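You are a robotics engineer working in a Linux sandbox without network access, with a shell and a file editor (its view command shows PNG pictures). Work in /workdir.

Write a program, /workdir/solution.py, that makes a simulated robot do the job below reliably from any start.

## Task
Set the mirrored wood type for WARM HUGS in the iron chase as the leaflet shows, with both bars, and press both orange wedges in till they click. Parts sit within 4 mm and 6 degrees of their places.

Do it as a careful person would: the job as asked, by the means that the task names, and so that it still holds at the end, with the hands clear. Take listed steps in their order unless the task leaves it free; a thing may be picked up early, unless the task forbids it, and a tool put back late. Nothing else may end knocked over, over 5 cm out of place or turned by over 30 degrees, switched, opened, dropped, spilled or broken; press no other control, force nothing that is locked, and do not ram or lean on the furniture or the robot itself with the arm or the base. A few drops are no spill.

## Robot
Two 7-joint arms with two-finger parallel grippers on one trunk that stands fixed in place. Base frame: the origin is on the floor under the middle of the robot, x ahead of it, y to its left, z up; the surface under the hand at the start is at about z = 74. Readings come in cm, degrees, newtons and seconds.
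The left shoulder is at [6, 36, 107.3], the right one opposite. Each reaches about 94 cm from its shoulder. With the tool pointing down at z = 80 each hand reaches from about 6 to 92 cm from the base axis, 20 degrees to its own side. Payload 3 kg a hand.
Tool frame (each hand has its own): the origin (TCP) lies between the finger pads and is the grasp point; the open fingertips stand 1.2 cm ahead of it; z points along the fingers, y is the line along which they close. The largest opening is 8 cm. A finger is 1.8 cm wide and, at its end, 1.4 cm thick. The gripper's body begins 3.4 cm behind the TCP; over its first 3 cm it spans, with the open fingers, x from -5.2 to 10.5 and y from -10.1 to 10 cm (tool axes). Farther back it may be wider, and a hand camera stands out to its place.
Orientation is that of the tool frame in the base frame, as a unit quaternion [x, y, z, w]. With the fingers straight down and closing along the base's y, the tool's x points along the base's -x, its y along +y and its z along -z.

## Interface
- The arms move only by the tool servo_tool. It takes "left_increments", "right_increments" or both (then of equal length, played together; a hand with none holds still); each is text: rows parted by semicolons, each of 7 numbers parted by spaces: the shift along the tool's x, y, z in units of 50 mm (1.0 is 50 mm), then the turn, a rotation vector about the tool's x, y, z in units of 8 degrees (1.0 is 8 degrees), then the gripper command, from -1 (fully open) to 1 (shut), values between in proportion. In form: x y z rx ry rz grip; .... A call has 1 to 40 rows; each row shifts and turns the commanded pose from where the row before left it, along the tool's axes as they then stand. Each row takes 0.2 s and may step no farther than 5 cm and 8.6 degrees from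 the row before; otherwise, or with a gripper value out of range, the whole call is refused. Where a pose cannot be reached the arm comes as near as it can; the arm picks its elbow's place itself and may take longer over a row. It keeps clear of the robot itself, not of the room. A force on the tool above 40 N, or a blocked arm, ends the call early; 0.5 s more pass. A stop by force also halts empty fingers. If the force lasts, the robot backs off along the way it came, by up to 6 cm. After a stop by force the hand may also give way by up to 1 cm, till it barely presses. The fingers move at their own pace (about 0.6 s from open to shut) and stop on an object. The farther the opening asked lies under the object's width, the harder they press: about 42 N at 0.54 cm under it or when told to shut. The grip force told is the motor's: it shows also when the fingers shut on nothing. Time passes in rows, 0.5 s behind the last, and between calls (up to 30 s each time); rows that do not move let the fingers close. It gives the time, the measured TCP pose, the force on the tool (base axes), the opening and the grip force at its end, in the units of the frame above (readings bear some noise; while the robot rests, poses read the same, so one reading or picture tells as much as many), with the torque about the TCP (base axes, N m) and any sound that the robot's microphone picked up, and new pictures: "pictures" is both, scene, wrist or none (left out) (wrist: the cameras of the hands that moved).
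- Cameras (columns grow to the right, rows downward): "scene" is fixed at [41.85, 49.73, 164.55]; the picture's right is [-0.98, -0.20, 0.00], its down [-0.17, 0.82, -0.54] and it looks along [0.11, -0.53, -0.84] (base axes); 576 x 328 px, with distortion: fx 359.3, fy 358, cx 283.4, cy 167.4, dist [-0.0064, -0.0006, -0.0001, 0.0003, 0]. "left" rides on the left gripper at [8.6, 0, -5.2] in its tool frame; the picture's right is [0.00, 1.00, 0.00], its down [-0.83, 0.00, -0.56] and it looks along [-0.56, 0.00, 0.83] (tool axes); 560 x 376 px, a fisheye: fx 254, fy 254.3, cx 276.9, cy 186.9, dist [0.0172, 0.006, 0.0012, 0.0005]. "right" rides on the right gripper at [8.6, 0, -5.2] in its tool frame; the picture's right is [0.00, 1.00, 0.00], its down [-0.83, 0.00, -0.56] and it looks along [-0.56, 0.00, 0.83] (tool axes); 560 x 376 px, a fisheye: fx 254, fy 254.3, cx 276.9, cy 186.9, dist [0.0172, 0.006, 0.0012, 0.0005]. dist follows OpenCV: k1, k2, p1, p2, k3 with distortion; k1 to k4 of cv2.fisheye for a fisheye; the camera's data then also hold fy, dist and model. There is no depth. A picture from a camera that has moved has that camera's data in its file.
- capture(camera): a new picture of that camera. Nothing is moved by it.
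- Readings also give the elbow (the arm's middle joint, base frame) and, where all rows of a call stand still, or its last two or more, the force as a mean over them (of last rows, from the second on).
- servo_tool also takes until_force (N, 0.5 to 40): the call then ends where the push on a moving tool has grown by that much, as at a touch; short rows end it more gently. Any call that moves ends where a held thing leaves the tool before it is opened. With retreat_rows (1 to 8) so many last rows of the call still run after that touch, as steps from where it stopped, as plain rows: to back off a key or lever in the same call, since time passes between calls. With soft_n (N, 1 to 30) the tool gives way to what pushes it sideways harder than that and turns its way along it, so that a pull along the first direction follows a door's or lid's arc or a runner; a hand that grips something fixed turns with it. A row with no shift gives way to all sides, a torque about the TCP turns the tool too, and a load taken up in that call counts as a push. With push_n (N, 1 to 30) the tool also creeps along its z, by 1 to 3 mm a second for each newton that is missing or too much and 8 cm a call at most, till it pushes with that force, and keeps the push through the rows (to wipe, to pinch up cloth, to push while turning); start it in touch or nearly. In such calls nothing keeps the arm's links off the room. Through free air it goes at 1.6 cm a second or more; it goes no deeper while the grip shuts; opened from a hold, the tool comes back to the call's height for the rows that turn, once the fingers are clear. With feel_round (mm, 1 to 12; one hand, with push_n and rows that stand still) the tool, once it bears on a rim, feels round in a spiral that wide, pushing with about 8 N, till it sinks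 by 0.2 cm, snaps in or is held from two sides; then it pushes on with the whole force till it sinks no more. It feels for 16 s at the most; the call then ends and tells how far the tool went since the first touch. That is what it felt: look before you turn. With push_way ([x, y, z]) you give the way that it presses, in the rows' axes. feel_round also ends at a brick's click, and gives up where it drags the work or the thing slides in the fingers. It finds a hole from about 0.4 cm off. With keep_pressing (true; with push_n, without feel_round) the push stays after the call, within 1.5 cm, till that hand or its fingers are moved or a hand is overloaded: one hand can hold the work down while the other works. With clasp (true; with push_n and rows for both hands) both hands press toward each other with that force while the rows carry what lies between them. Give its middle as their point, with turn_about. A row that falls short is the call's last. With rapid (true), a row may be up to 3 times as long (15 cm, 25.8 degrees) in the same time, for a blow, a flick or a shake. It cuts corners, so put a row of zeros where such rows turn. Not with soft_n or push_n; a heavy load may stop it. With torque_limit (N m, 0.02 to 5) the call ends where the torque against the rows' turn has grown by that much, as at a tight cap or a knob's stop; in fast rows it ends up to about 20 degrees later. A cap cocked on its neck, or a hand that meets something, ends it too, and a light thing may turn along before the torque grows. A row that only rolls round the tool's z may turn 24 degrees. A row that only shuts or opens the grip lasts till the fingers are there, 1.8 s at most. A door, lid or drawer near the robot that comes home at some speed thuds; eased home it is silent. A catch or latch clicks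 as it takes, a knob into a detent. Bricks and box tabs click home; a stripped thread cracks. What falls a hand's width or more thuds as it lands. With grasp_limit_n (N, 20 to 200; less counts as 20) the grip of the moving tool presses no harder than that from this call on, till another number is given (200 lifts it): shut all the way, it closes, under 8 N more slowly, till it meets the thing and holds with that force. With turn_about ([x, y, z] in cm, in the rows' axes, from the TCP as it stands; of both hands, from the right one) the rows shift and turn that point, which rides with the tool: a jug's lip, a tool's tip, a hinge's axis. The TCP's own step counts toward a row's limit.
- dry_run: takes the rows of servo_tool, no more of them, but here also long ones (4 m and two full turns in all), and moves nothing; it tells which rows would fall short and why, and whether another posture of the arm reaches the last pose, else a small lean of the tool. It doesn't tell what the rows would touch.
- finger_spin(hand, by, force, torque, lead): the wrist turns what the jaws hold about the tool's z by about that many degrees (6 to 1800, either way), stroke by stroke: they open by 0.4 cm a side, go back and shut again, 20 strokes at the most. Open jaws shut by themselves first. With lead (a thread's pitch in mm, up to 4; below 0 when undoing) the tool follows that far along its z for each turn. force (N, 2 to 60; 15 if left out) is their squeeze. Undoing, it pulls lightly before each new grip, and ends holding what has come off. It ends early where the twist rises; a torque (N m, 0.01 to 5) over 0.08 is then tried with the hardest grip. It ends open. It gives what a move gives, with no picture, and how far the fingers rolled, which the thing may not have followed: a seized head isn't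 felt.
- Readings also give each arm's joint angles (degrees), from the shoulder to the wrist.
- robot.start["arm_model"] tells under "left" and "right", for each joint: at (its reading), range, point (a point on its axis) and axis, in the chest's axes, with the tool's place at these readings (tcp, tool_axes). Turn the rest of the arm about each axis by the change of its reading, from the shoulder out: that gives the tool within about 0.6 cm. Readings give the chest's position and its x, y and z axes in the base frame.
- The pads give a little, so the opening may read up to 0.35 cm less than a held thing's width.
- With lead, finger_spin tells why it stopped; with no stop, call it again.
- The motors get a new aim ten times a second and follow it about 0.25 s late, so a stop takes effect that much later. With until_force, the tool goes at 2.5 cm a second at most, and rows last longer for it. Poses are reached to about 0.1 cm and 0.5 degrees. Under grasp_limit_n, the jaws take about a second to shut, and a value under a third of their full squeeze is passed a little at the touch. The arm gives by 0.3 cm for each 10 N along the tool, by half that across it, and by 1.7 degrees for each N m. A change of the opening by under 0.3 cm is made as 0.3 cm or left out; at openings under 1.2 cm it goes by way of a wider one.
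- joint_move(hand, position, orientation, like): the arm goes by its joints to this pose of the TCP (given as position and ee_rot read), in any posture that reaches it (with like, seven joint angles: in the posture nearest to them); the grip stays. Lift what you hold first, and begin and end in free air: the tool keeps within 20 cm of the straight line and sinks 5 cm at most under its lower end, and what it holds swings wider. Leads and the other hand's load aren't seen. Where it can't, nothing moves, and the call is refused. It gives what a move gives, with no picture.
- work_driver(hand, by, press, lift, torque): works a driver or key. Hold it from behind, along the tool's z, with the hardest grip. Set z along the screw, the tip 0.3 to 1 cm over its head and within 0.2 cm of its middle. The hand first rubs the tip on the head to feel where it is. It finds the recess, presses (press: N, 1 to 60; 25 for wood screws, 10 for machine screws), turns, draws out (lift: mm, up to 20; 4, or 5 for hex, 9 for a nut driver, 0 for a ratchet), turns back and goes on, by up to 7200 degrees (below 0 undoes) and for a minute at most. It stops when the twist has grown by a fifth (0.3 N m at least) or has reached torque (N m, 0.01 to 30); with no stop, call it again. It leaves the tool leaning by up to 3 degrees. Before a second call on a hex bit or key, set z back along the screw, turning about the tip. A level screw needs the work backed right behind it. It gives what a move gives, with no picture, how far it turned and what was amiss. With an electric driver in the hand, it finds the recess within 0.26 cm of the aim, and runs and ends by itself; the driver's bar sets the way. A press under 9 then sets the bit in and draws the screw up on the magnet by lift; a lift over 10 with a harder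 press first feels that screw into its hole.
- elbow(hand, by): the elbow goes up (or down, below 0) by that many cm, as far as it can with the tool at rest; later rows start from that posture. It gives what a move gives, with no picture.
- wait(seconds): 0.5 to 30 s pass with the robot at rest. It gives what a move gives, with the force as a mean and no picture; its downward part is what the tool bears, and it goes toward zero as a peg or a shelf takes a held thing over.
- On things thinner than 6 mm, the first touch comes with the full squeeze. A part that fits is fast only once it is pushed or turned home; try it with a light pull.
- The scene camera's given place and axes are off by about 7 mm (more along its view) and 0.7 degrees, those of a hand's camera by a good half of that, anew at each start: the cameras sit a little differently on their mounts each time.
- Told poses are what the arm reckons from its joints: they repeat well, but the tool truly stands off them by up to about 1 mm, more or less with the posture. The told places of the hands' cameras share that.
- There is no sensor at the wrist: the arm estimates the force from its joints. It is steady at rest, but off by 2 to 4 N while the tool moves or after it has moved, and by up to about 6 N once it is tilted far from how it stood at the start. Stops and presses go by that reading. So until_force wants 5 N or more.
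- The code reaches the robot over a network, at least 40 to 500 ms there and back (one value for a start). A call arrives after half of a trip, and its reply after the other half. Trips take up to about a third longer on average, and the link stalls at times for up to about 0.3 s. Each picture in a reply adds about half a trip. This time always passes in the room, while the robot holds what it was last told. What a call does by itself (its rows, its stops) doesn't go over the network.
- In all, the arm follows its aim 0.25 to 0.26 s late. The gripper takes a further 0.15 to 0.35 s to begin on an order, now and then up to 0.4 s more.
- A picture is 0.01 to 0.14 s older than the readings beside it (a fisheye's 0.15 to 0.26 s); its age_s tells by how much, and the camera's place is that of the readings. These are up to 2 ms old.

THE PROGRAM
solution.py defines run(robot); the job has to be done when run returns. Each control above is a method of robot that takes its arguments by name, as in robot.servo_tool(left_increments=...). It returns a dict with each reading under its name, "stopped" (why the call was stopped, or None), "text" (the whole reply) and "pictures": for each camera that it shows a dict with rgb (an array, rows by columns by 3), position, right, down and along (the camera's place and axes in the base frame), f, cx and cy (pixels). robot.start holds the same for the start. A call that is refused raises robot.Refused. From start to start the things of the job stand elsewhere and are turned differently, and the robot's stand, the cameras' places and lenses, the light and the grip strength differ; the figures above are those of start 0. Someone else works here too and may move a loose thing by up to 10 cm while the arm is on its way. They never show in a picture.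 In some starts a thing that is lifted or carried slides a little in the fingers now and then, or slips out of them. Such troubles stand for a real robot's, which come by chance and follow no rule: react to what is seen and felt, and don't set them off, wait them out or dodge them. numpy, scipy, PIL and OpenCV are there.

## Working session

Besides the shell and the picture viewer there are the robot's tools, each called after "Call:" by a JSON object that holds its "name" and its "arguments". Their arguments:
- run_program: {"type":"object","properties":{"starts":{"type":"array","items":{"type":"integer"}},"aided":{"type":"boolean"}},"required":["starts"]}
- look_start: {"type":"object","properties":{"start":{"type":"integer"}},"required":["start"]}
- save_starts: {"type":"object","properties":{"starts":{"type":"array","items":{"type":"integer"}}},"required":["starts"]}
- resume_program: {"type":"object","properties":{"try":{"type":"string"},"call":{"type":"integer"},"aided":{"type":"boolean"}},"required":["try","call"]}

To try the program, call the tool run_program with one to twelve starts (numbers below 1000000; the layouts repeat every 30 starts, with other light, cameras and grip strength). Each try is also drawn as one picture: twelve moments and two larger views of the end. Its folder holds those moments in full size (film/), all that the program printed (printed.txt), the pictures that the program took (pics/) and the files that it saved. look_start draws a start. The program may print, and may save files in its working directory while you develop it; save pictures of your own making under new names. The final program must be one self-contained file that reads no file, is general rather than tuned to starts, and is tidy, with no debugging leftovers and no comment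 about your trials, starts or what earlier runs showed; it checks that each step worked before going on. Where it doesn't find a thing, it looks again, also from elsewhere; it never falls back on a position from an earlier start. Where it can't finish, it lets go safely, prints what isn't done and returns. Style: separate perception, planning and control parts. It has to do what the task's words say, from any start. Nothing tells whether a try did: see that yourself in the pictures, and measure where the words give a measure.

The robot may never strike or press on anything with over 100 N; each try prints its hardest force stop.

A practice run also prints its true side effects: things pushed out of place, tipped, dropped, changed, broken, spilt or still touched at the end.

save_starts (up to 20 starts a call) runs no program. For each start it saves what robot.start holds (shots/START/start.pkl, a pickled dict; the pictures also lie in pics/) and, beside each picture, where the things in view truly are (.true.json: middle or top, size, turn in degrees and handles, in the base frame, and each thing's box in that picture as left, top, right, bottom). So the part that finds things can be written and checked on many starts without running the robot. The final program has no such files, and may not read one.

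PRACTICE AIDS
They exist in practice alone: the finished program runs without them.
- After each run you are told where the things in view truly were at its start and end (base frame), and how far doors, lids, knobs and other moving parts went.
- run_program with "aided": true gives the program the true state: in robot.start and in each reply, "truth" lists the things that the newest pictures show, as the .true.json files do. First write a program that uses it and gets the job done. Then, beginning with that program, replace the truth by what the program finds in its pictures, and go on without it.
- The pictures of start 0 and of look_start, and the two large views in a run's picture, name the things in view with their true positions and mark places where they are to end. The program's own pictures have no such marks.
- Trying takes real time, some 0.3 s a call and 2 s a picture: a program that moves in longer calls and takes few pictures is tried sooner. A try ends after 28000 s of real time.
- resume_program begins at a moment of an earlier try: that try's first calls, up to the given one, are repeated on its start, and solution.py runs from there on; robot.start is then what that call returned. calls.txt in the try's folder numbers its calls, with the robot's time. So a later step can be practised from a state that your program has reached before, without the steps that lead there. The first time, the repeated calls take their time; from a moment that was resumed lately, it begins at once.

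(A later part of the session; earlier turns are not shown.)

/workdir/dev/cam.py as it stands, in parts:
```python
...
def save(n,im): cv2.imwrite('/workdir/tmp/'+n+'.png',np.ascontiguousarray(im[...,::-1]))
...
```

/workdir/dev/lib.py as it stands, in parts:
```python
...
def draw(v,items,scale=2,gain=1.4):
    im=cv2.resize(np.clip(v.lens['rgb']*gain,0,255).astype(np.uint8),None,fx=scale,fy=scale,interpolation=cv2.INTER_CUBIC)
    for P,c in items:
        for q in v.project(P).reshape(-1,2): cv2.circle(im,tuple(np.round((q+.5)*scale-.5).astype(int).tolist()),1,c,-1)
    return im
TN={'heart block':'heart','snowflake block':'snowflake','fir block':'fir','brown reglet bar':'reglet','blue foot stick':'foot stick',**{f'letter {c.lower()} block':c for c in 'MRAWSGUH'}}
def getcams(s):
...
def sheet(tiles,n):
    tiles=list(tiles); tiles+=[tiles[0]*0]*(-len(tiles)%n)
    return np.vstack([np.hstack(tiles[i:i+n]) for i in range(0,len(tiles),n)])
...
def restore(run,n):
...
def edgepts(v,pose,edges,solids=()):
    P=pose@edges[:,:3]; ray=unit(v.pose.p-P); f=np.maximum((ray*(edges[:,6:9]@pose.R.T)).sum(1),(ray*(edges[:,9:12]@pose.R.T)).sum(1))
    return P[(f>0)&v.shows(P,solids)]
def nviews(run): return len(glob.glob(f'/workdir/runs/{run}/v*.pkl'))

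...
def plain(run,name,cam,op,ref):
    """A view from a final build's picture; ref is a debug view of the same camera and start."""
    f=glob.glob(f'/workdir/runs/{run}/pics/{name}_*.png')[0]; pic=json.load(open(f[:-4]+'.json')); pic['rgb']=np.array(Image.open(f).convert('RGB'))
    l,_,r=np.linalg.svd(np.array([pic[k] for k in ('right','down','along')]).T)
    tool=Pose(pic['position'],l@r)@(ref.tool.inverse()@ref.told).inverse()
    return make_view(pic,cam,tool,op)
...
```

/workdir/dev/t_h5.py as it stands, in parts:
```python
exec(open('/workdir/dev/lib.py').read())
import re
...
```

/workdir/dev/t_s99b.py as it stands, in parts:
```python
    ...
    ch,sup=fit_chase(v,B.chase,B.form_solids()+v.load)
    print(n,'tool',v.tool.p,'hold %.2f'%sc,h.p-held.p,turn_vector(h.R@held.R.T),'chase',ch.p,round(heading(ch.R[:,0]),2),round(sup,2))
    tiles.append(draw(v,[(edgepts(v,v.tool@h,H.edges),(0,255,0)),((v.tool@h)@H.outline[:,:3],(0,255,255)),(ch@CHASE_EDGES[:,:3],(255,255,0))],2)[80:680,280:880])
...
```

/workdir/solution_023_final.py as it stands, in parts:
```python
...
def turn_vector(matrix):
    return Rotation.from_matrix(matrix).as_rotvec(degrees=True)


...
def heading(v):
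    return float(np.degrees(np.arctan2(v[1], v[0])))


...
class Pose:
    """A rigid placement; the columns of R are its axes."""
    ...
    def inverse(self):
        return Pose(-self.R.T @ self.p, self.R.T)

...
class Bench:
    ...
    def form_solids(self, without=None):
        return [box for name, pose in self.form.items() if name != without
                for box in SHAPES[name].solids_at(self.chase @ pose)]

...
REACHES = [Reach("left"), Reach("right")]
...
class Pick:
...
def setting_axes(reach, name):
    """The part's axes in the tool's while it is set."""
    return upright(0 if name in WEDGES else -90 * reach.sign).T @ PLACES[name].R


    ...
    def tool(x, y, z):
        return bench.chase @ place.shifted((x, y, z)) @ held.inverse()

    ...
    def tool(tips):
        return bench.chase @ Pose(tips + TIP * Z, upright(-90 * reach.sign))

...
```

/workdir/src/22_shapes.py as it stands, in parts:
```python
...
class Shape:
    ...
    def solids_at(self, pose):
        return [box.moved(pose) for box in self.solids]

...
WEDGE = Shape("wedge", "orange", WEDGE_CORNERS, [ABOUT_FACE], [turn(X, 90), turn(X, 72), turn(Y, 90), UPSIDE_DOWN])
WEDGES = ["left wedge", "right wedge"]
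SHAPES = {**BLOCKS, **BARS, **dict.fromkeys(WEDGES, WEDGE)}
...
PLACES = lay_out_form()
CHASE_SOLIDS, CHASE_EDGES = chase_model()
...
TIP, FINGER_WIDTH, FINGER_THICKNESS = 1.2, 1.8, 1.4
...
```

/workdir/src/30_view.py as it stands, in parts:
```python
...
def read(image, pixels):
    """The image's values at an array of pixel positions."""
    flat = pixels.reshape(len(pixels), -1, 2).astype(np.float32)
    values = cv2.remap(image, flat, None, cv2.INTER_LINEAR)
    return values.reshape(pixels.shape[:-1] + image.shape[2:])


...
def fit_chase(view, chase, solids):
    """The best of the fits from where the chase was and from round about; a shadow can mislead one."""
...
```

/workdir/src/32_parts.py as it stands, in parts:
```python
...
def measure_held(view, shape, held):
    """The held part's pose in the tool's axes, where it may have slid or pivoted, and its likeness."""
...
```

View /workdir/tmp/a.png

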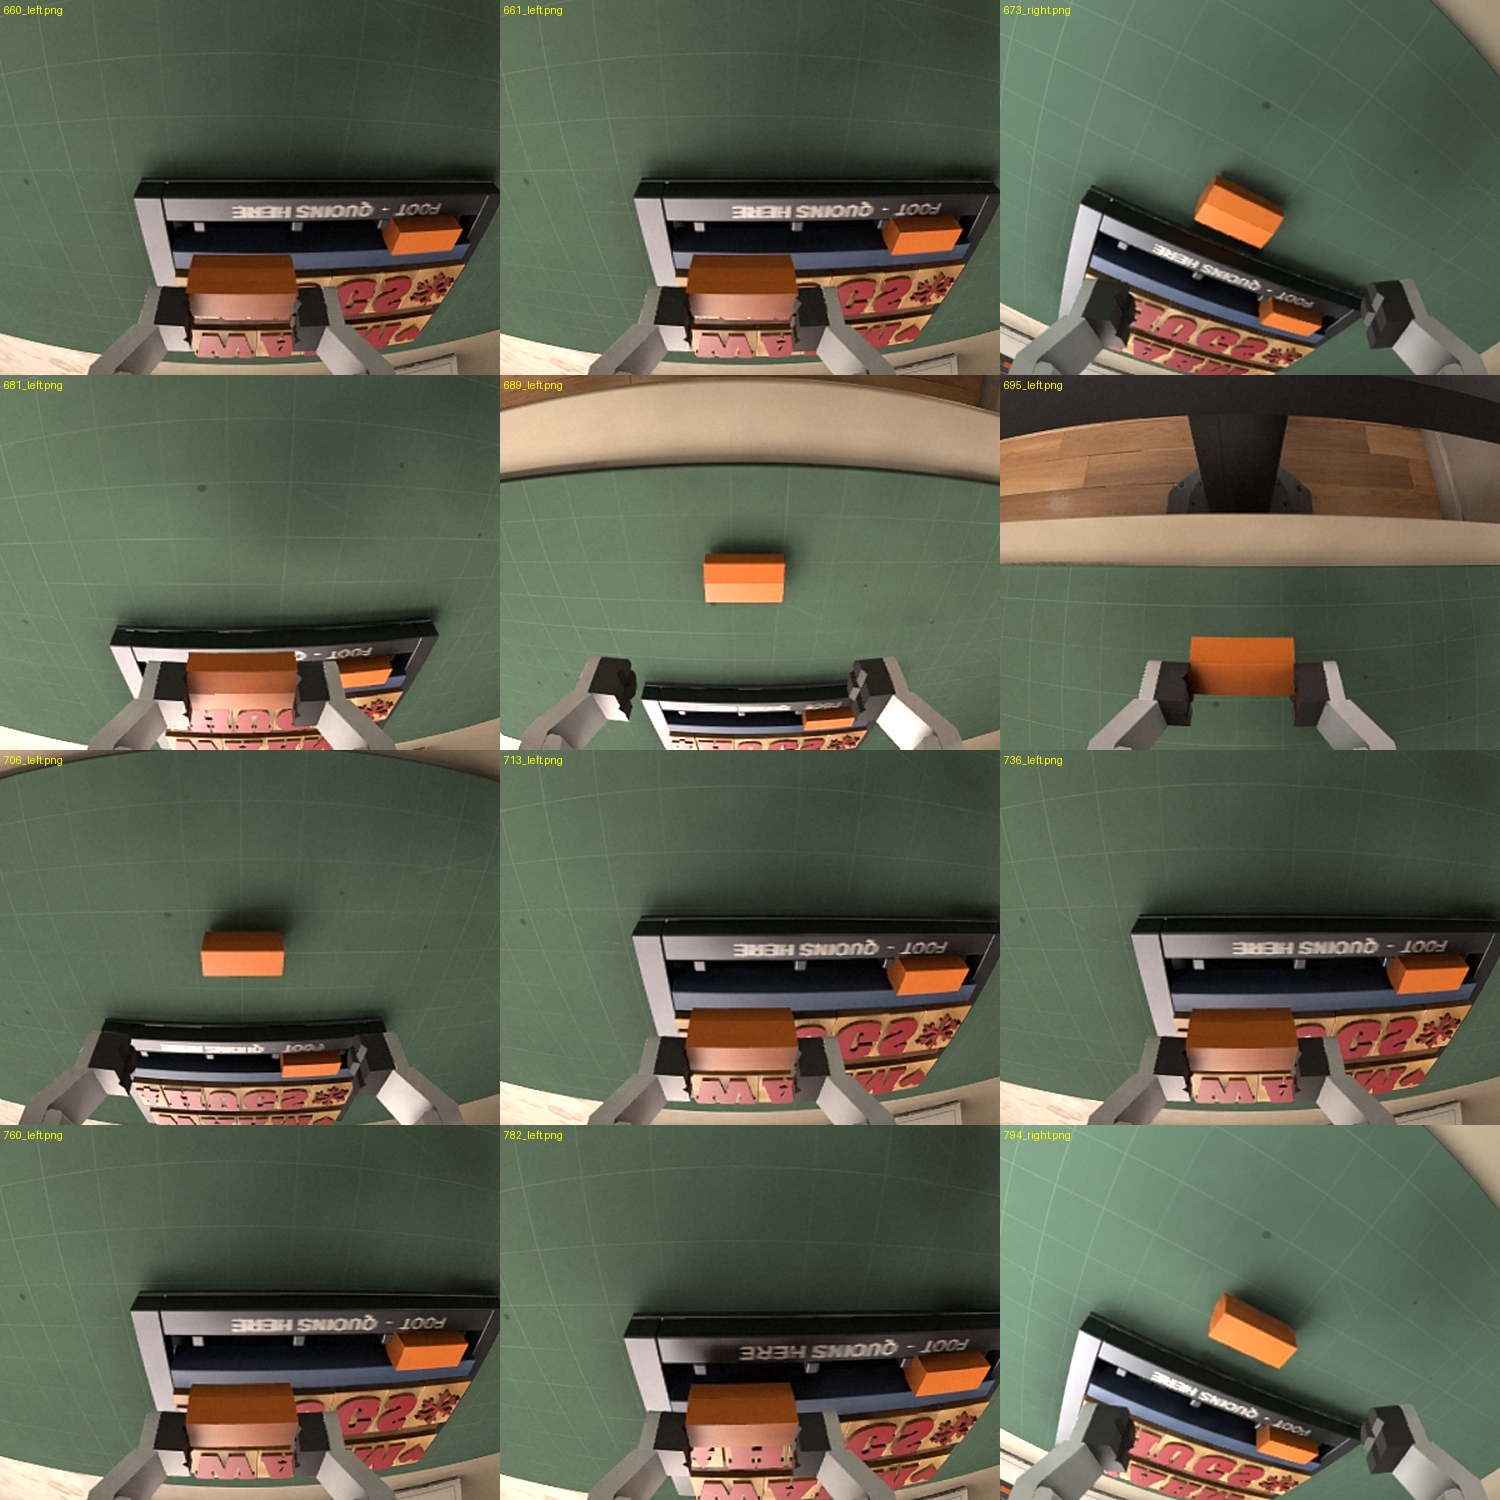

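```bash
cd /workdir && grep -v '   \. ' runs/025_start102/log.txt | cut -c1-200 | (head -30 | grep calib; tail -42); cat > dev/t_s102.py <<'E'
exec(open('/workdir/dev/lib.py').read())
N=nviews('025_start102')
ref,B=[restore('025_start102',n) for n in range(N-8,N+1) if glob.glob(f'runs/025_start102/v{n:03d}_left*')][-1]
B.form.pop('right wedge',None); print(list(B.form),B.chase.p)
tiles=[]
for n in (637,660,713,736,760,782):
    v=plain('024_start102',n,ref.camera,3.55,ref)
    held=Pose((0,0,1-0.65+TIP),setting_axes(REACHES[0],'right wedge'))
    sc,h=measure_held(v,WEDGE,held); v.load=WEDGE.solids_at(v.tool@h)
    ch,sup=fit_chase(v,B.chase,B.form_solids()+v.load)
    print(n,'tool',v.tool.p,'hold %.2f'%sc,h.p-held.p,turn_vector(h.R@held.R.T),'chase',ch.p,round(heading(ch.R[:,0]),2),round(sup,2),'wedge-place',(ch.inverse()@v.tool@h).p-PLACES['right wedge'].p)
    tiles.append(draw(v,[(edgepts(v,v.tool@h,WEDGE.edges),(0,255,0)),(ch@CHASE_EDGES[:,:3],(255,255,0)),(edgepts(v,ch@PLACES['foot stick'],SHAPES['foot stick'].edges),(0,255,255))],3)[480:1000,500:1300])
save('a',sheet(tiles,2))
E
python dev/t_s102.py;  sed -n '590,625p' runs/024_start102/calls.txt | cut -c1-60 | paste - - - -
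```

```text
  48.4 calibrated left [55.24  3.   74.97] 0.78 [ 0.06 -0.38 -0.69] [ 0.09  0.39 -0.04]
  74.0 calibrated right [55.23  3.   74.97] 0.87 [-0.04 -0.25  0.07] [-0.28 -0.32 -0.26]
 762.1 view 91 left
 762.1 SIGHT right wedge 0.94 14.45 [38.99  8.96 75.27] 90.17 90.00 vs truth [-0.01 -0.04 -0.03] yaw 0.2 tilt 90/90 [0.94, 0.7, 0.65, 0.65, 0.65]
 762.1 PICK right wedge left tip [39.91  8.97 76.2 ] ([-0.15 50.    0.  ] 0.17) 0.00
 771.1 view 92 left
 771.1 HOLD right wedge 0.85 [-0.13  0.    0.12] [-0.09  5.09  0.07] vs truth [-0.01 -0.01 -0.23] yaw 0.1 tilt 95/90
 791.4 view 93 left
 791.4 SIGHT right wedge 0.84 14.87 [42.51  4.93 75.58] 90.00 0.00 vs truth [ 0.01  0.03 -0.02] yaw 0.0 tilt 0/0 [0.84, 0.84, 0.67, 0.67, 0.62]
 791.4 PICK right wedge left set [42.51  4.93 77.13] ([ 0.  0. -0.] 0.00) 0.26
 800.1 view 94 left
 800.1 HOLD right wedge 0.78 [ 0.05  0.03 -0.05] [-0.01  0.37 -0.02] vs truth [0.   0.01 0.05] yaw 0.0 tilt 0/0
 800.1 chase [-0.02  0.07 -0.  ] -0.22 0.74
 808.0 view 95 left
 808.0 chase [-0.01  0.01  0.01] 0.00 0.81
 808.0 SET right wedge 0.78 [0.11 0.11 0.03] [-0.42 -3.01  0.15] vs truth [ 0.22 -0.01 -0.15] yaw 0.1 tilt 3/0
 810.5 view 96 left
 810.5 chase [-0.05 -0.   -0.03] -0.25 0.88
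 810.5 SET heart 0.98 [-0.02  0.   -0.01] [-0.18 -0.17 -0.07] vs truth [ 0.08 -0.09 -0.15] yaw -0.3 tilt 0/0
 810.5 SET M 0.92 [-0.03 -0.   -0.  ] [-0.18 -0.17 -0.12] vs truth [ 0.05 -0.1  -0.15] yaw -0.4 tilt 0/0
 810.5 SET R 0.91 [-0.03 -0.01  0.01] [-0.18 -0.17 -0.43] vs truth [ 0.04 -0.11 -0.15] yaw -0.7 tilt 0/0
 810.5 SET A 0.94 [-0.03 -0.04  0.02] [-0.18 -0.17 -0.13] vs truth [ 0.03 -0.13 -0.15] yaw -0.4 tilt 0/0
 810.5 SET W 0.94 [-0.04 -0.11  0.03] [-0.19 -0.17 -0.16] vs truth [ 0.   -0.1  -0.14] yaw -0.4 tilt 0/0
 810.5 SET snowflake 0.92 [-0.05  0.04 -0.03] [-0.19 -0.17 -0.14] vs truth [ 0.04 -0.03 -0.15] yaw -0.4 tilt 0/0
 810.5 SET S 0.94 [-0.02  0.01 -0.02] [-0.18 -0.17 -0.38] vs truth [ 0.06 -0.01 -0.15] yaw -0.6 tilt 0/0
 810.5 SET G 0.90 [-0.04 -0.   -0.01] [-0.18 -0.17 -0.84] vs truth [ 0.03 -0.02 -0.15] yaw -1.1 tilt 0/0
 810.5 SET U 0.90 [-0.06 -0.    0.  ] [-0.18 -0.17 -0.01] vs truth [-0.   -0.03 -0.15] yaw -0.3 tilt 0/0
 810.5 SET H 0.91 [-0.04 -0.04  0.01] [-0.19 -0.17 -0.63] vs truth [ 0.   -0.06 -0.14] yaw -0.9 tilt 0/0
 810.5 SET fir 0.96 [-0.04 -0.09  0.02] [-0.18 -0.17 -1.02] vs truth [-0.01 -0.06 -0.15] yaw -0.3 tilt 0/0
 825.8 PRESSED left wedge [-5.   1.2 15.4] [-0.    0.    0.11] ['snap']
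 845.8 PRESSED right wedge [-3.6  2.2 14.5] [0.04 0.01 0.07] ['snap', 'snap']
 854.2 view 97 left
 854.2 chase [0.05 0.03 0.  ] -0.21 0.88
 854.2 SET heart 0.99 [-0.01  0.   -0.01] [-0.17 -0.21  0.03] vs truth [ 0.03  0.04 -0.15] yaw -0.2 tilt 0/0
 854.2 SET M 0.91 [-0.02 -0.01  0.  ] [-0.18 -0.21  0.34] vs truth [ 0.02  0.03 -0.14] yaw 0.1 tilt 0/0
 854.2 SET R 0.91 [-0.01 -0.02  0.01] [-0.17 -0.22 -0.35] vs truth [ 0.01  0.01 -0.14] yaw -0.6 tilt 0/0
 854.2 SET A 0.93 [-0.03 -0.05  0.02] [-0.17 -0.22 -0.23] vs truth [-0.02 -0.01 -0.14] yaw -0.4 tilt 0/0
 854.2 SET W 0.93 [-0.01 -0.13  0.03] [-0.18 -0.21  0.18] vs truth [-0.02 -0.1  -0.14] yaw -0.0 tilt 0/0
 854.2 SET snowflake 0.91 [-0.06  0.04 -0.03] [-0.18 -0.21 -0.08] vs truth [-0.01  0.1  -0.15] yaw -0.3 tilt 0/0
 854.2 SET S 0.93 [-0.03  0.01 -0.01] [-0.17 -0.21 -0.35] vs truth [ 0.    0.01 -0.14] yaw -0.6 tilt 0/0
 854.2 SET G 0.91 [-0.04 -0.01 -0.01] [-0.17 -0.21 -0.88] vs truth [-0.02 -0.01 -0.15] yaw -1.1 tilt 0/0
 854.2 SET U 0.89 [-0.07 -0.01  0.  ] [-0.17 -0.21 -0.5 ] vs truth [-0.05 -0.   -0.15] yaw -0.7 tilt 0/0
 854.2 SET H 0.90 [-0.05 -0.05  0.01] [-0.18 -0.21 -0.25] vs truth [-0.04 -0.04 -0.14] yaw -0.5 tilt 0/0
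 854.2 SET fir 0.96 [-0.04 -0.1   0.02] [-0.17 -0.21 -0.89] vs truth [-0.05 -0.05 -0.14] yaw -1.1 tilt 0/0
['reglet', 'foot stick', 'left wedge', 'heart', 'M', 'R', 'A', 'W', 'snowflake', 'S', 'G', 'U', 'H', 'fir'] [55.36  3.03 74.9 ]
637 tool [50.62 -1.24 80.91] hold 0.76 [ 0.36 -0.02 -0.08] [-0.01  0.5   0.02] chase [55.56  3.07 74.91] 0.33 0.72 wedge-place [-0.54 -0.04  3.53]
660 tool [50.4  -1.48 80.98] hold 0.77 [ 0.36 -0.02  0.01] [ 0.01  0.03 -0.02] chase [55.57  3.05 74.9 ] 0.6 0.73 wedge-place [-0.8  -0.22  3.52]
713 tool [51.03 -1.54 80.95] hold 0.76 [ 0.33 -0.02 -0.1 ] [ 0.1   0.3  -0.06] chase [55.52  3.05 74.9 ] 0.31 0.73 wedge-place [-0.06 -0.31  3.6 ]
736 tool [51.13 -1.51 80.95] hold 0.80 [ 0.32 -0.03 -0.12] [ 0.29  0.47 -0.17] chase [55.54  3.03 74.9 ] 0.17 0.73 wedge-place [ 0.03 -0.27  3.61]
760 tool [51.03 -1.43 80.94] hold 0.77 [ 0.34 -0.03 -0.15] [ 0.39  0.3  -0.25] chase [55.53  3.08 74.9 ] 0.58 0.73 wedge-place [-0.1  -0.22  3.64]
782 tool [51.09 -1.75 79.21] hold 0.71 [ 0.32 -0.03 -0.16] [ 0.29  0.88 -0.19] chase [55.53  3.07 74.91] 0.29 0.73 wedge-place [-0.01 -0.54  1.91]
590 916.2 s servo_tool	591 917.0 s servo_tool	592 919.2 s servo_tool	593 920.4 s servo_tool
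594 921.2 s servo_tool	595 923.1 s servo_tool	596 924.3 s servo_tool	597 925.1 s servo_tool
598 927.1 s servo_tool	599 928.4 s servo_tool	600 929.2 s servo_tool	601 931.2 s servo_tool
602 932.2 s servo_tool	603 933.3 s servo_tool	604 934.1 s servo_tool	605 935.1 s servo_tool
606 935.3 s dry_run	607 936.7 s servo_tool	608 939.5 s servo_tool	609 940.5 s servo_tool
610 941.9 s servo_tool	611 943.1 s servo_tool	612 945.8 s joint_move	613 945.9 s dry_run
614 946.0 s dry_run	615 949.0 s servo_tool	616 949.8 s servo_tool	617 951.7 s servo_tool
618 953.7 s joint_move	619 953.8 s dry_run	620 956.8 s servo_tool	621 958.6 s servo_tool
622 960.5 s servo_tool	623 961.9 s servo_tool	624 962.7 s servo_tool	625 963.5 s dry_run
```

View /workdir/tmp/a.png

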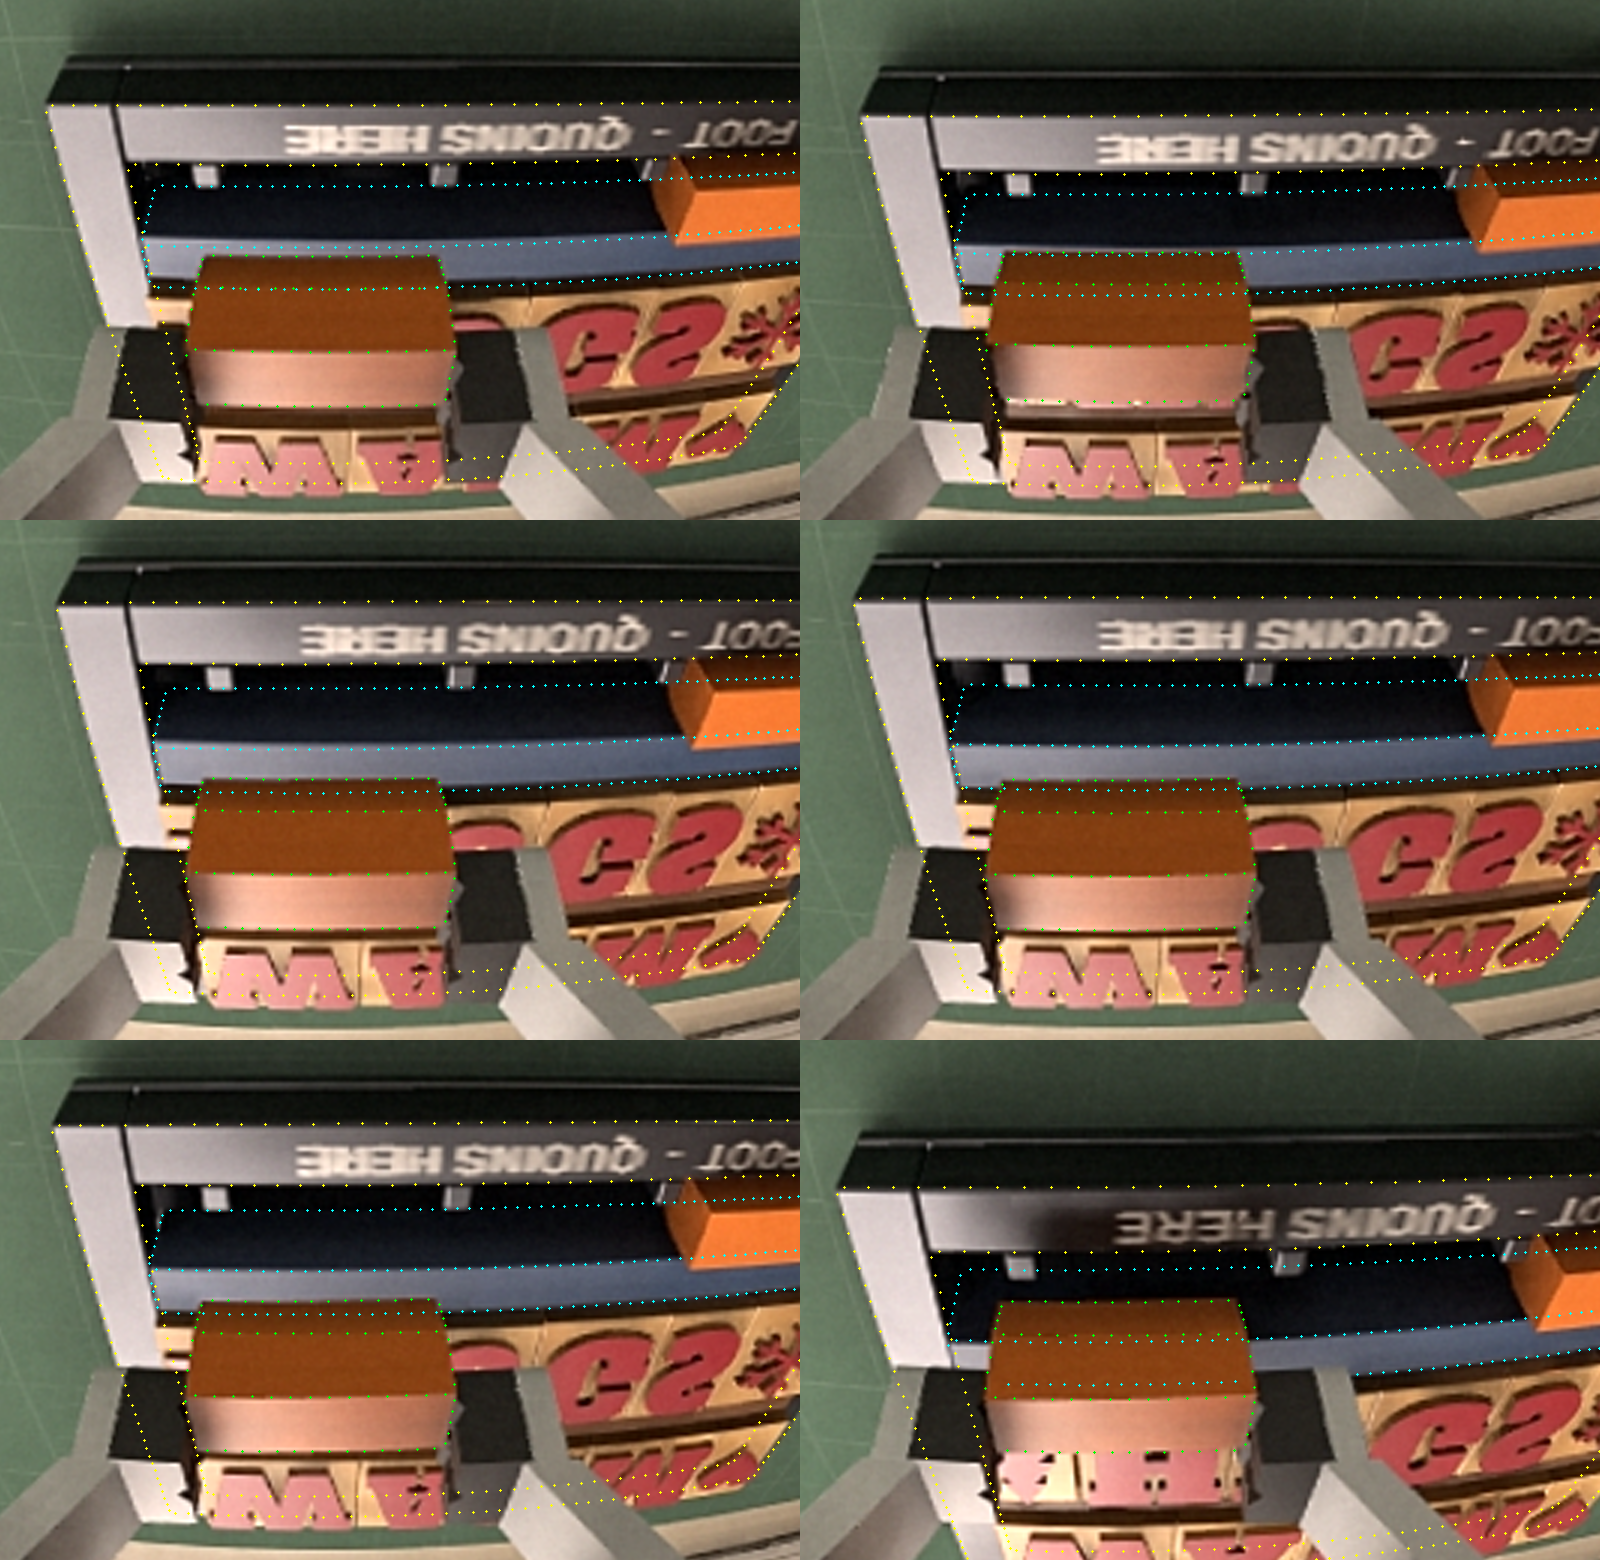

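```bash
cd /workdir && wc -l src/*.py && cat src/60_job.py
```

```text
    14 src/00_head.py
   123 src/10_geometry.py
    26 src/20_kit.py
    64 src/21_glyphs.py
   140 src/22_shapes.py
   348 src/30_view.py
    88 src/31_fixtures.py
   299 src/32_parts.py
   185 src/33_bench.py
   412 src/40_plan.py
    65 src/45_debug.py
   117 src/50_control.py
   442 src/60_job.py
  2323 total
# =============================================================================
# The job
# =============================================================================

TRIES_PER_PART = 14
TRIES_PER_PART = 18 if DRILL['on'] else TRIES_PER_PART  #dbg
HARDEST_PRESS = 33
MOST_WINDING = 45


class Job:
    def __init__(self, robot):
        self.sounds = []
        self.arms = {reach.side: Arm(robot, reach, self.sounds) for reach in REACHES}
        self.bench = self.arm = self.held = None

    # --- Getting about ---

    def use(self, reach):
        """Makes this the working arm; the other one gets out of the way."""
        if self.arm and self.arm.reach is not reach:
            self.park()
        self.arm = self.arms[reach.side]
        return self.arm

    def route(self, arm, goal):
        return plan_route(self.bench, arm.reach, arm.aim, goal, max(arm.asked, arm.opening), arm.load)

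    def travel(self, goal, arm=None):
        arm = arm or self.arm
        way = self.route(arm, goal)
        if not way:
            raise Setback("there is no clear way")
        arm.move(*way, step=3.0 if arm.load else 4.5)

    def reachable(self, reach, goal, *onward):
        arm = self.use(reach)
        way = self.route(arm, goal)
        return bool(way) and arm.can_follow([*way, *onward])

    def park(self, arm=None):
        """Goes up and back from the leaflet before it swings aside."""
        arm = arm or self.arm
        x, y, z = arm.aim.p
        self.travel(Pose((min(x, self.bench.board.pose.p[0] + 5), y, max(z, self.bench.height + 16)), arm.aim.R), arm)
        if not arm.swing_to_park():
            self.travel(arm.reach.park, arm)

    def look_from(self, reach, pose):
        arm = self.use(reach)
        arm.asked = WIDEST
        if arm.winding > MOST_WINDING:
            self.park()
        self.travel(pose)
        return arm.look()

    # --- Learning the bench ---

    def first_look(self):
        """Finds the board, the chase and the leaflet from high up."""
        views = []
        for places in (((40, 22, 98), (60, 22, 103)), ((36, 16, 106), (54, 16, 108)), ((48, 34, 104),)):
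            for arm in self.arms.values():
                arm.move(arm.reach.park)
            for arm in self.arms.values():
                for x, y, z in places:
                    arm.move(Pose((x, y * arm.reach.sign, z), upright(0)))
                    views.append(arm.look())
                arm.move(arm.reach.park)
            self.bench = find_bench(views, TABLE_HEIGHT)
            if self.bench:
                return views
        raise Setback("the board, the chase or the leaflet is not to be seen")

    def calibrate(self, reach, touch):
        """Learns how the camera sits from views of the chase, whose height is felt."""
        bench = self.bench
        views = [self.look_from(reach, pose) for pose in plan_calibration(bench, reach)]
        if touch:
            bench.chase, _ = calibrate(views, bench.chase, 0.3)
            spot = Pose(bench.chase @ vec(0, 2 * reach.sign, TIP), upright(-90 * reach.sign))
            self.arm.asked = 3.0
            self.travel(spot.shifted(1.5 * Z))
            if not self.arm.feel(spot.shifted(-1.5 * Z), step=0.15, force=6):
                raise Setback("the chase's bed is not to be felt")
            bench.chase = bench.chase.at_height(self.arm.pose.p[2] - TIP - 0.05)
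            self.arm.move(spot.shifted(5 * Z))
        chase, support = calibrate(views, bench.chase, 0.01)
        note("calibrated", reach.side, chase.p, support, self.arm.camera.mount.p, turn_vector(self.arm.camera.mount.R))  #dbg
        if support < 0.4:
            raise Setback("the views of the chase do not agree")
        bench.chase = chase

    def prepare(self):
        views = self.first_look()
        nearer = sorted(REACHES, key=lambda reach: np.linalg.norm(self.bench.chase.p - reach.shoulder))
        for reach in nearer:
            self.calibrate(reach, touch=reach is nearer[0])
        surveys = sorted(plan_surveys(self.bench), key=lambda survey: survey[0] is nearer[0])
        views += [self.look_from(*survey) for survey in surveys]
        chase = self.bench.chase
        self.bench = find_bench(views, chase.p[2] - BED - BOARD) or self.bench
        self.bench.chase = chase
        for view in views:
            self.bench.notice(view)
        log_bench(self)  #dbg

    def search(self, name, near, again):
        for look in plan_search(self.bench, name, near, again):
            if self.reachable(*look):
                self.bench.notice(self.look_from(*look))
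            if self.bench.sighting(name):
                return
        raise Setback(f"the {name} is not to be seen")

    def find_chase_again(self):
        """After it has been moved: looks from higher up."""
        arm, bench = self.arm, self.bench
        self.travel(Pose(bench.chase @ vec(-6, 0, 20), upright(0)))
        view = arm.look()
        bench.chase = find_chase([view], bench.board) or bench.chase
        if not bench.track_chase(view):
            raise Setback("the chase is not to be seen")

    def locate(self, name, again):
        """The part's pose as a close view shows it; after a setback, a view from another side."""
        bench, shape = self.bench, SHAPES[name]
        near = bench.chase.p
        for _ in range(4):
            if not bench.sighting(name):
                self.search(name, near, again)
            pose = bench.sighting(name).guesses[shape][0][1]
            near, pick = pose.p, next(plan_picks(bench, name, pose), None)
            looks = (look for look in plan_looks(bench, shape, pose, pick) if self.reachable(*look))
            choices = list(itertools.islice(looks, 1 + again % 4))
            if not choices:
                raise Setback(f"there is no close view of the {name}")
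            earlier = bench.sightings[:]
            view = self.look_from(*choices[-1])
            bench.notice(view, sought=name)
            found = bench.sighting(name)
            log_sighting(name, found)  #dbg
            if found and found not in earlier:
                score, pose = found.guesses[shape][0]
                if found.detail > CLOSE + (0 if np.linalg.norm(pose.p - near) < 1.5 else 2):
                    return self.look_again(found, view, pick) if bench.may_lean(shape, score, pose) else pose
            else:
                again += 1
        raise Setback(f"the {name} is not to be made out")

    def look_again(self, sighting, view, pick):
        """The part's pose as this view and one from another side show it."""
        shape = SHAPES[sighting.name]
        score, pose = sighting.guesses[shape][0]
        looks = (look for look in plan_looks(self.bench, shape, pose, pick, view) if self.reachable(*look))
        views = [view] + [self.look_from(*look) for look in itertools.islice(looks, 1)]
        _, pose = triangulate(views, self.bench, shape, pose)
        note("TWO", sighting.name, _, pose.p, versus(sighting.name, pose))  #dbg
        sighting.shape, sighting.pose = shape, pose
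        sighting.guesses[shape].insert(0, (score, pose))
        return pose

    # --- Handling a part ---

    def take(self, name, pick):
        arm = self.use(pick.reach)
        arm.asked = pick.opening
        self.travel(pick.tool.shifted(2.2 * Z))
        if arm.feel(pick.tool, step=0.4) > 0.25:
            raise Setback(f"the fingers met something at the {name}")
        if not arm.clasp(pick.width, 1.5 if pick.purpose == "move" else 0.2):
            raise Setback(f"the fingers missed the {name}")
        self.bench.forget(name)
        self.hold(name, arm.pose.inverse() @ pick.tool @ pick.held)
        arm.move(arm.aim.at_height(self.bench.height + CARRY_HEIGHT), step=1.5)

    def hold(self, name, held):
        self.bench.in_hand, self.held = name, held
        self.arm.load = SHAPES[name].solids_at(held)

    def let_go(self, spare, lying):
        """Opens the fingers and lifts the hand off the part, which is expected to lie so."""
        arm, name = self.arm, self.bench.in_hand
        self.bench.in_hand = None
        self.bench.expect(name, lying)
        arm.release(spare)
        arm.move(arm.aim.shifted(1.5 * Z), arm.aim.at_height(max(arm.aim.p[2] + 2, lying.p[2] + 5.5)), step=1.0)

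    def check_hold(self, view):
        """Measures how the part sits between the fingers; false if that is not to be made out."""
        name = self.bench.in_hand
        score, held = measure_held(view, SHAPES[name], self.held)
        log_hold(self, name, score, held)  #dbg
        made_out = score > LEAST_SCORE[SHAPES[name].kind] - 0.05
        if made_out:
            self.hold(name, held)
            view.load = SHAPES[name].solids_at(view.tool @ held)
        return made_out

    def put_down(self, purpose="move"):
        """Leaves the held part on a free spot of the board."""
        arm, name = self.arm, self.bench.in_hand
        self.check_hold(arm.look())
        stops = itertools.chain.from_iterable(
            itertools.islice(plan_stopovers(self.bench, arm.reach, name, self.held, arm.aim, purpose, fussy), 8)
            for fussy in (True, False))
        goal, lying = next((stop for stop in stops if self.reachable(arm.reach, stop[0])), (None, None))
        if goal is None:
            raise Setback(f"there is no room for the {name}")
        self.travel(goal.shifted(2.5 * Z))
        arm.feel(goal.shifted(-0.05 * Z), step=0.25, force=6)
        self.let_go(0.8, lying)

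    def drag(self, name, pose):
        """Presses lightly on a part that cannot be taken and pulls it out."""
        drags = itertools.islice(plan_drags(self.bench, name, pose), 8)
        reach, tool, shift = next((drag for drag in drags if self.reachable(*drag[:2])), (None,) * 3)
        if reach is None:
            raise Setback(f"there is no way to take the {name}")
        note("DRAG", name, reach.side, tool.p, shift)  #dbg
        arm = self.use(reach)
        arm.asked = 0.0
        self.travel(tool.shifted(1.5 * Z))
        if not arm.feel(tool.shifted(-0.7 * Z), step=0.15, force=6):
            raise Setback(f"the fingers missed the {name}")
        arm.push(arm.aim.shifted(-0.2 * Z), step=0.1)
        arm.push(arm.aim.shifted(shift), step=0.2)
        self.bench.expect(name, pose.shifted(shift))
        arm.move(arm.aim.shifted(4 * Z), step=1.0)

    def roll_over(self):
        """A bar that lies on its side is passed to the other hand, which holds it upright."""
        giver, name = self.arm, self.bench.in_hand
        taker = next(arm for arm in self.arms.values() if arm is not giver)
        self.travel(plan_handover(self.bench, giver.reach, taker.reach, self.held)[0])
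        self.check_hold(giver.look())
        _, taking, held = plan_handover(self.bench, giver.reach, taker.reach, self.held)
        ready = taking @ Pose((2, 0, -5))
        try:
            taker.asked = BAR[1] + 2.4
            taker.move(ready.shifted(15 * taker.reach.sign * Y), ready)
            taker.move(taking @ Pose((0, 0, -2.5)), step=1.5)
            if taker.feel(taking, step=0.4) > 0.25 or not taker.clasp(BAR[1], 0.25):
                raise Setback(f"the other hand missed the {name}")
            giver.release(2.0)
            self.arm, giver, taker = taker, taker, giver
            self.hold(name, held)
        finally:
            taker.release(2.0)
            clear = taker.aim @ Pose((0, 0, -5))
            taker.move(clear, clear.shifted(15 * taker.reach.sign * Y), step=3.0)
            self.park(taker)
        self.travel(Pose(giver.aim.p - 5 * Z, upright(-90 * giver.reach.sign)))
        self.put_down()

    def set_in_chase(self):
        arm, bench, name = self.arm, self.bench, self.bench.in_hand
        for _ in range(3):
            above = next(plan_settings(bench, arm.reach, name, self.held))[0][1]
            square = bench.chase.R @ PLACES[name].R @ setting_axes(arm.reach, name).T
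            self.travel(Pose(above.p, square).at_height(bench.height + CARRY_HEIGHT))
            drill(self, name)  #dbg
            view = arm.look()
            if not self.check_hold(view) or not sits_well(arm.reach, name, self.held):
                raise Setback(f"the {name} sits badly in the fingers")
            if not bench.track_chase(view):
                self.find_chase_again()
            elif any(map(self.bring_home, plan_settings(bench, arm.reach, name, self.held))):
                pose = arm.pose @ self.held
                self.let_go(0.5, pose)
                return self.slide_home(name, pose) if name in BARS else self.check_setting(name)
        raise Setback(f"the {name} does not go in")

    def bring_home(self, legs):
        """False if the part lands on something on its way down; it is then lifted off again."""
        arm, above = self.arm, legs[0][1]
        arm.move(above, step=1.0)
        for kind, goal in legs[1:]:
            if kind == "push":
                arm.push(goal, step=0.1)
            elif arm.feel(goal, step=0.25) > 0.3:
                arm.move(arm.aim.at_height(above.p[2]), step=0.5)
                return False
        if legs[-1][0] == "push":
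            arm.push(Pose(arm.pose.p - self.bench.chase.R @ vec(0.05, 0.06, 0), arm.aim.R), step=0.1)
        return True

    def slide_home(self, name, pose):
        arm, clear = self.arm, self.bench.chase.p[2] + 5
        arm.asked = 0.0
        for start, stop in plan_strokes(self.bench, arm.reach, name, pose):
            arm.move(start.at_height(arm.aim.p[2]), start.at_height(clear - 0.5), step=3.0)
            if arm.feel(start, step=0.4) > 0.25:
                raise Setback(f"the fingers met something beside the {name}")
            arm.push(stop, step=0.1)
            away = stop.shifted(0.5 * unit(start.p - stop.p))
            arm.move(away, away.at_height(clear), step=0.5)
        self.check_setting(name)

    def check_setting(self, name):
        """Looks whether the part just let go lies at its place."""
        arm, bench, shape = self.arm, self.bench, SHAPES[name]
        place = bench.chase @ PLACES[name]
        arm.asked = WIDEST
        arm.move(Pose(place.p + 9 * Z + X, upright(0)) if name in BARS else arm.aim.at_height(place.p[2] + 6.5))
        view = arm.look()
        bench.track_chase(view)
        score, pose = measure(view, bench, shape, bench.chase @ PLACES[name])
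        log_setting(bench, name, score, pose)  #dbg
        if score < LEAST_SCORE[shape.kind] + 0.1 or not bench.seat(name, pose):
            raise Setback(f"the {name} is not at its place yet")

    def advance(self, name, again):
        """Takes the part one step on: into the chase, or to where and how it can be set from."""
        pose = self.locate(name, again)
        if self.bench.seat(name, pose):
            return None
        if self.bench.needs_sliding(name, pose) and again % 4 < 3:
            return self.slide_home(name, pose)
        for pick in itertools.islice(plan_picks(self.bench, name, pose), 12):
            home = self.bench.chase @ PLACES[name] @ pick.held.inverse()
            onward = [pose.shifted(5 * Z) for pose in (pick.tool, home)] + [home] if pick.purpose == "set" else []
            if self.reachable(pick.reach, pick.tool, *onward):
                break
        else:
            return self.drag(name, pose)
        note("PICK", name, pick.reach.side, pick.purpose, pick.tool.p, lean_and_yaw(pick.tool.R), pick.cost)  #dbg
        if pick.purpose == "move":
            self.bench.awkward.append((name, pose))
        self.take(name, pick)
        if pick.purpose == "set":
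            self.set_in_chase()
        elif pick.purpose == "roll":
            self.roll_over()
        else:
            self.put_down(pick.purpose)

    def recover(self):
        """Gets the hand empty and clear."""
        arm, bench, name = self.arm, self.bench, self.bench.in_hand
        if name and arm.opening > arm.asked + 0.3:
            arm.held_width = arm.opening
            try:
                return self.put_down()
            except Setback:
                if arm.opening > arm.asked + 0.3:
                    arm.held_width = None
                    arm.feel(arm.aim.at_height(bench.height + TIP + 0.3), step=0.4, force=6)
        if bench.in_hand:
            pose = arm.pose @ self.held
            self.let_go(1.0, SHAPES[name].resting(pose.p, SHAPES[name].levelled(pose.R), bench.ground(pose.p)))
        else:
            arm.release(0.6)
            arm.move(arm.aim.at_height(max(arm.aim.p[2], bench.height + TRAVEL_HEIGHT)), step=1.5)

    def set_parts(self, names, tries):
        """Sets the parts in this order."""
        setbacks = 0
        while name := next((name for name in names if name not in self.bench.form), None):
            tries[name] += 1
            if tries[name] > TRIES_PER_PART:
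                raise Setback(f"the {name} could not be set")
            try:
                self.advance(name, setbacks)
                setbacks = 0
            except Setback as setback:
                print(f"{name}: {setback}")
                note("SETBACK", name, setback)  #dbg
                setbacks += 1
                self.recover()

    def inspect(self):
        """Looks over the type from above; a block that is not at its place counts as loose again."""
        bench = self.bench
        reach = min(REACHES, key=lambda reach: np.linalg.norm(bench.chase.p - reach.shoulder))
        view = self.look_from(reach, Pose(bench.chase @ vec(3, 0, 12), upright(0)))
        bench.track_chase(view)
        for name in [name for name in bench.form if name in BLOCKS]:
            expected = bench.chase @ bench.form.pop(name)
            score, pose = measure(view, bench, SHAPES[name], expected)
            log_setting(bench, name, score, pose)  #dbg
            if score < LEAST_SCORE[SHAPES[name].kind] or not bench.seat(name, pose):
                bench.expect(name, pose)

    def press(self, name):
        """Presses the wedge with the shut fingers, a little harder each time; true if it clicks."""
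        bench = self.bench
        head = Pose(bench.chase @ (bench.form[name].p + (WEDGE.size[2] / 2 + TIP) * Z - 0.1 * X),
                    bench.chase.R @ upright(0))
        arm = self.use(min(REACHES, key=lambda reach: reach.strain(head) + 2 * (reach is not self.arm.reach)))
        arm.asked = 0.0
        self.travel(head.shifted(1.5 * Z))
        arm.move(head.shifted(0.4 * Z), step=0.5)
        rest, heard = arm.force[2], self.sounds.count("snap")
        while (self.sounds.count("snap") == heard and arm.force[2] - rest < HARDEST_PRESS
               and arm.aim.p[2] > head.p[2] - 1.6):
            arm.push(arm.aim.shifted(-0.08 * Z), step=0.1)
        note("PRESSED", name, arm.force, arm.pose.p - head.p, self.sounds)  #dbg
        arm.push(head.shifted(0.3 * Z), step=0.04)
        arm.move(head.shifted(4 * Z), step=1.0)
        return self.sounds.count("snap") > heard

    def clicked(self):
        return self.sounds.count("snap") - self.sounds.count("pop")

    def complete(self, names, tries):
        while not all(name in self.bench.form for name in names):
            self.set_parts(names, tries)
            self.inspect()

    def work(self):
        self.prepare()
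        tries = dict.fromkeys(PLACES, 0)
        self.complete(list(PLACES)[:-len(WEDGES)], tries)
        for _ in range(3):
            self.complete(list(PLACES), tries)
            silent = [name for name in WEDGES if self.clicked() < len(WEDGES) and not self.press(name)]
            if self.clicked() >= len(WEDGES):
                break
            for name in silent:
                self.bench.expect(name, self.bench.chase @ self.bench.form[name])
        self.inspect()

    def undone(self):
        form = self.bench.form if self.bench else {}
        jobs = [f"the {name} is not set" for name in PLACES if name not in form]
        return jobs + ["the wedges have not both clicked"] * (self.clicked() < len(WEDGES))

    def finish(self):
        if self.bench and self.arm:
            self.recover()
            self.park()


def run(robot):
    job = Job(robot)
    for step in (job.work, job.finish):
        try:
            step()
        except (Setback, robot.Refused) as trouble:
            print("Stopped:", trouble)
    print("Not done: " + "; ".join(job.undone()) if job.undone() else "The form is set and locked.")
```

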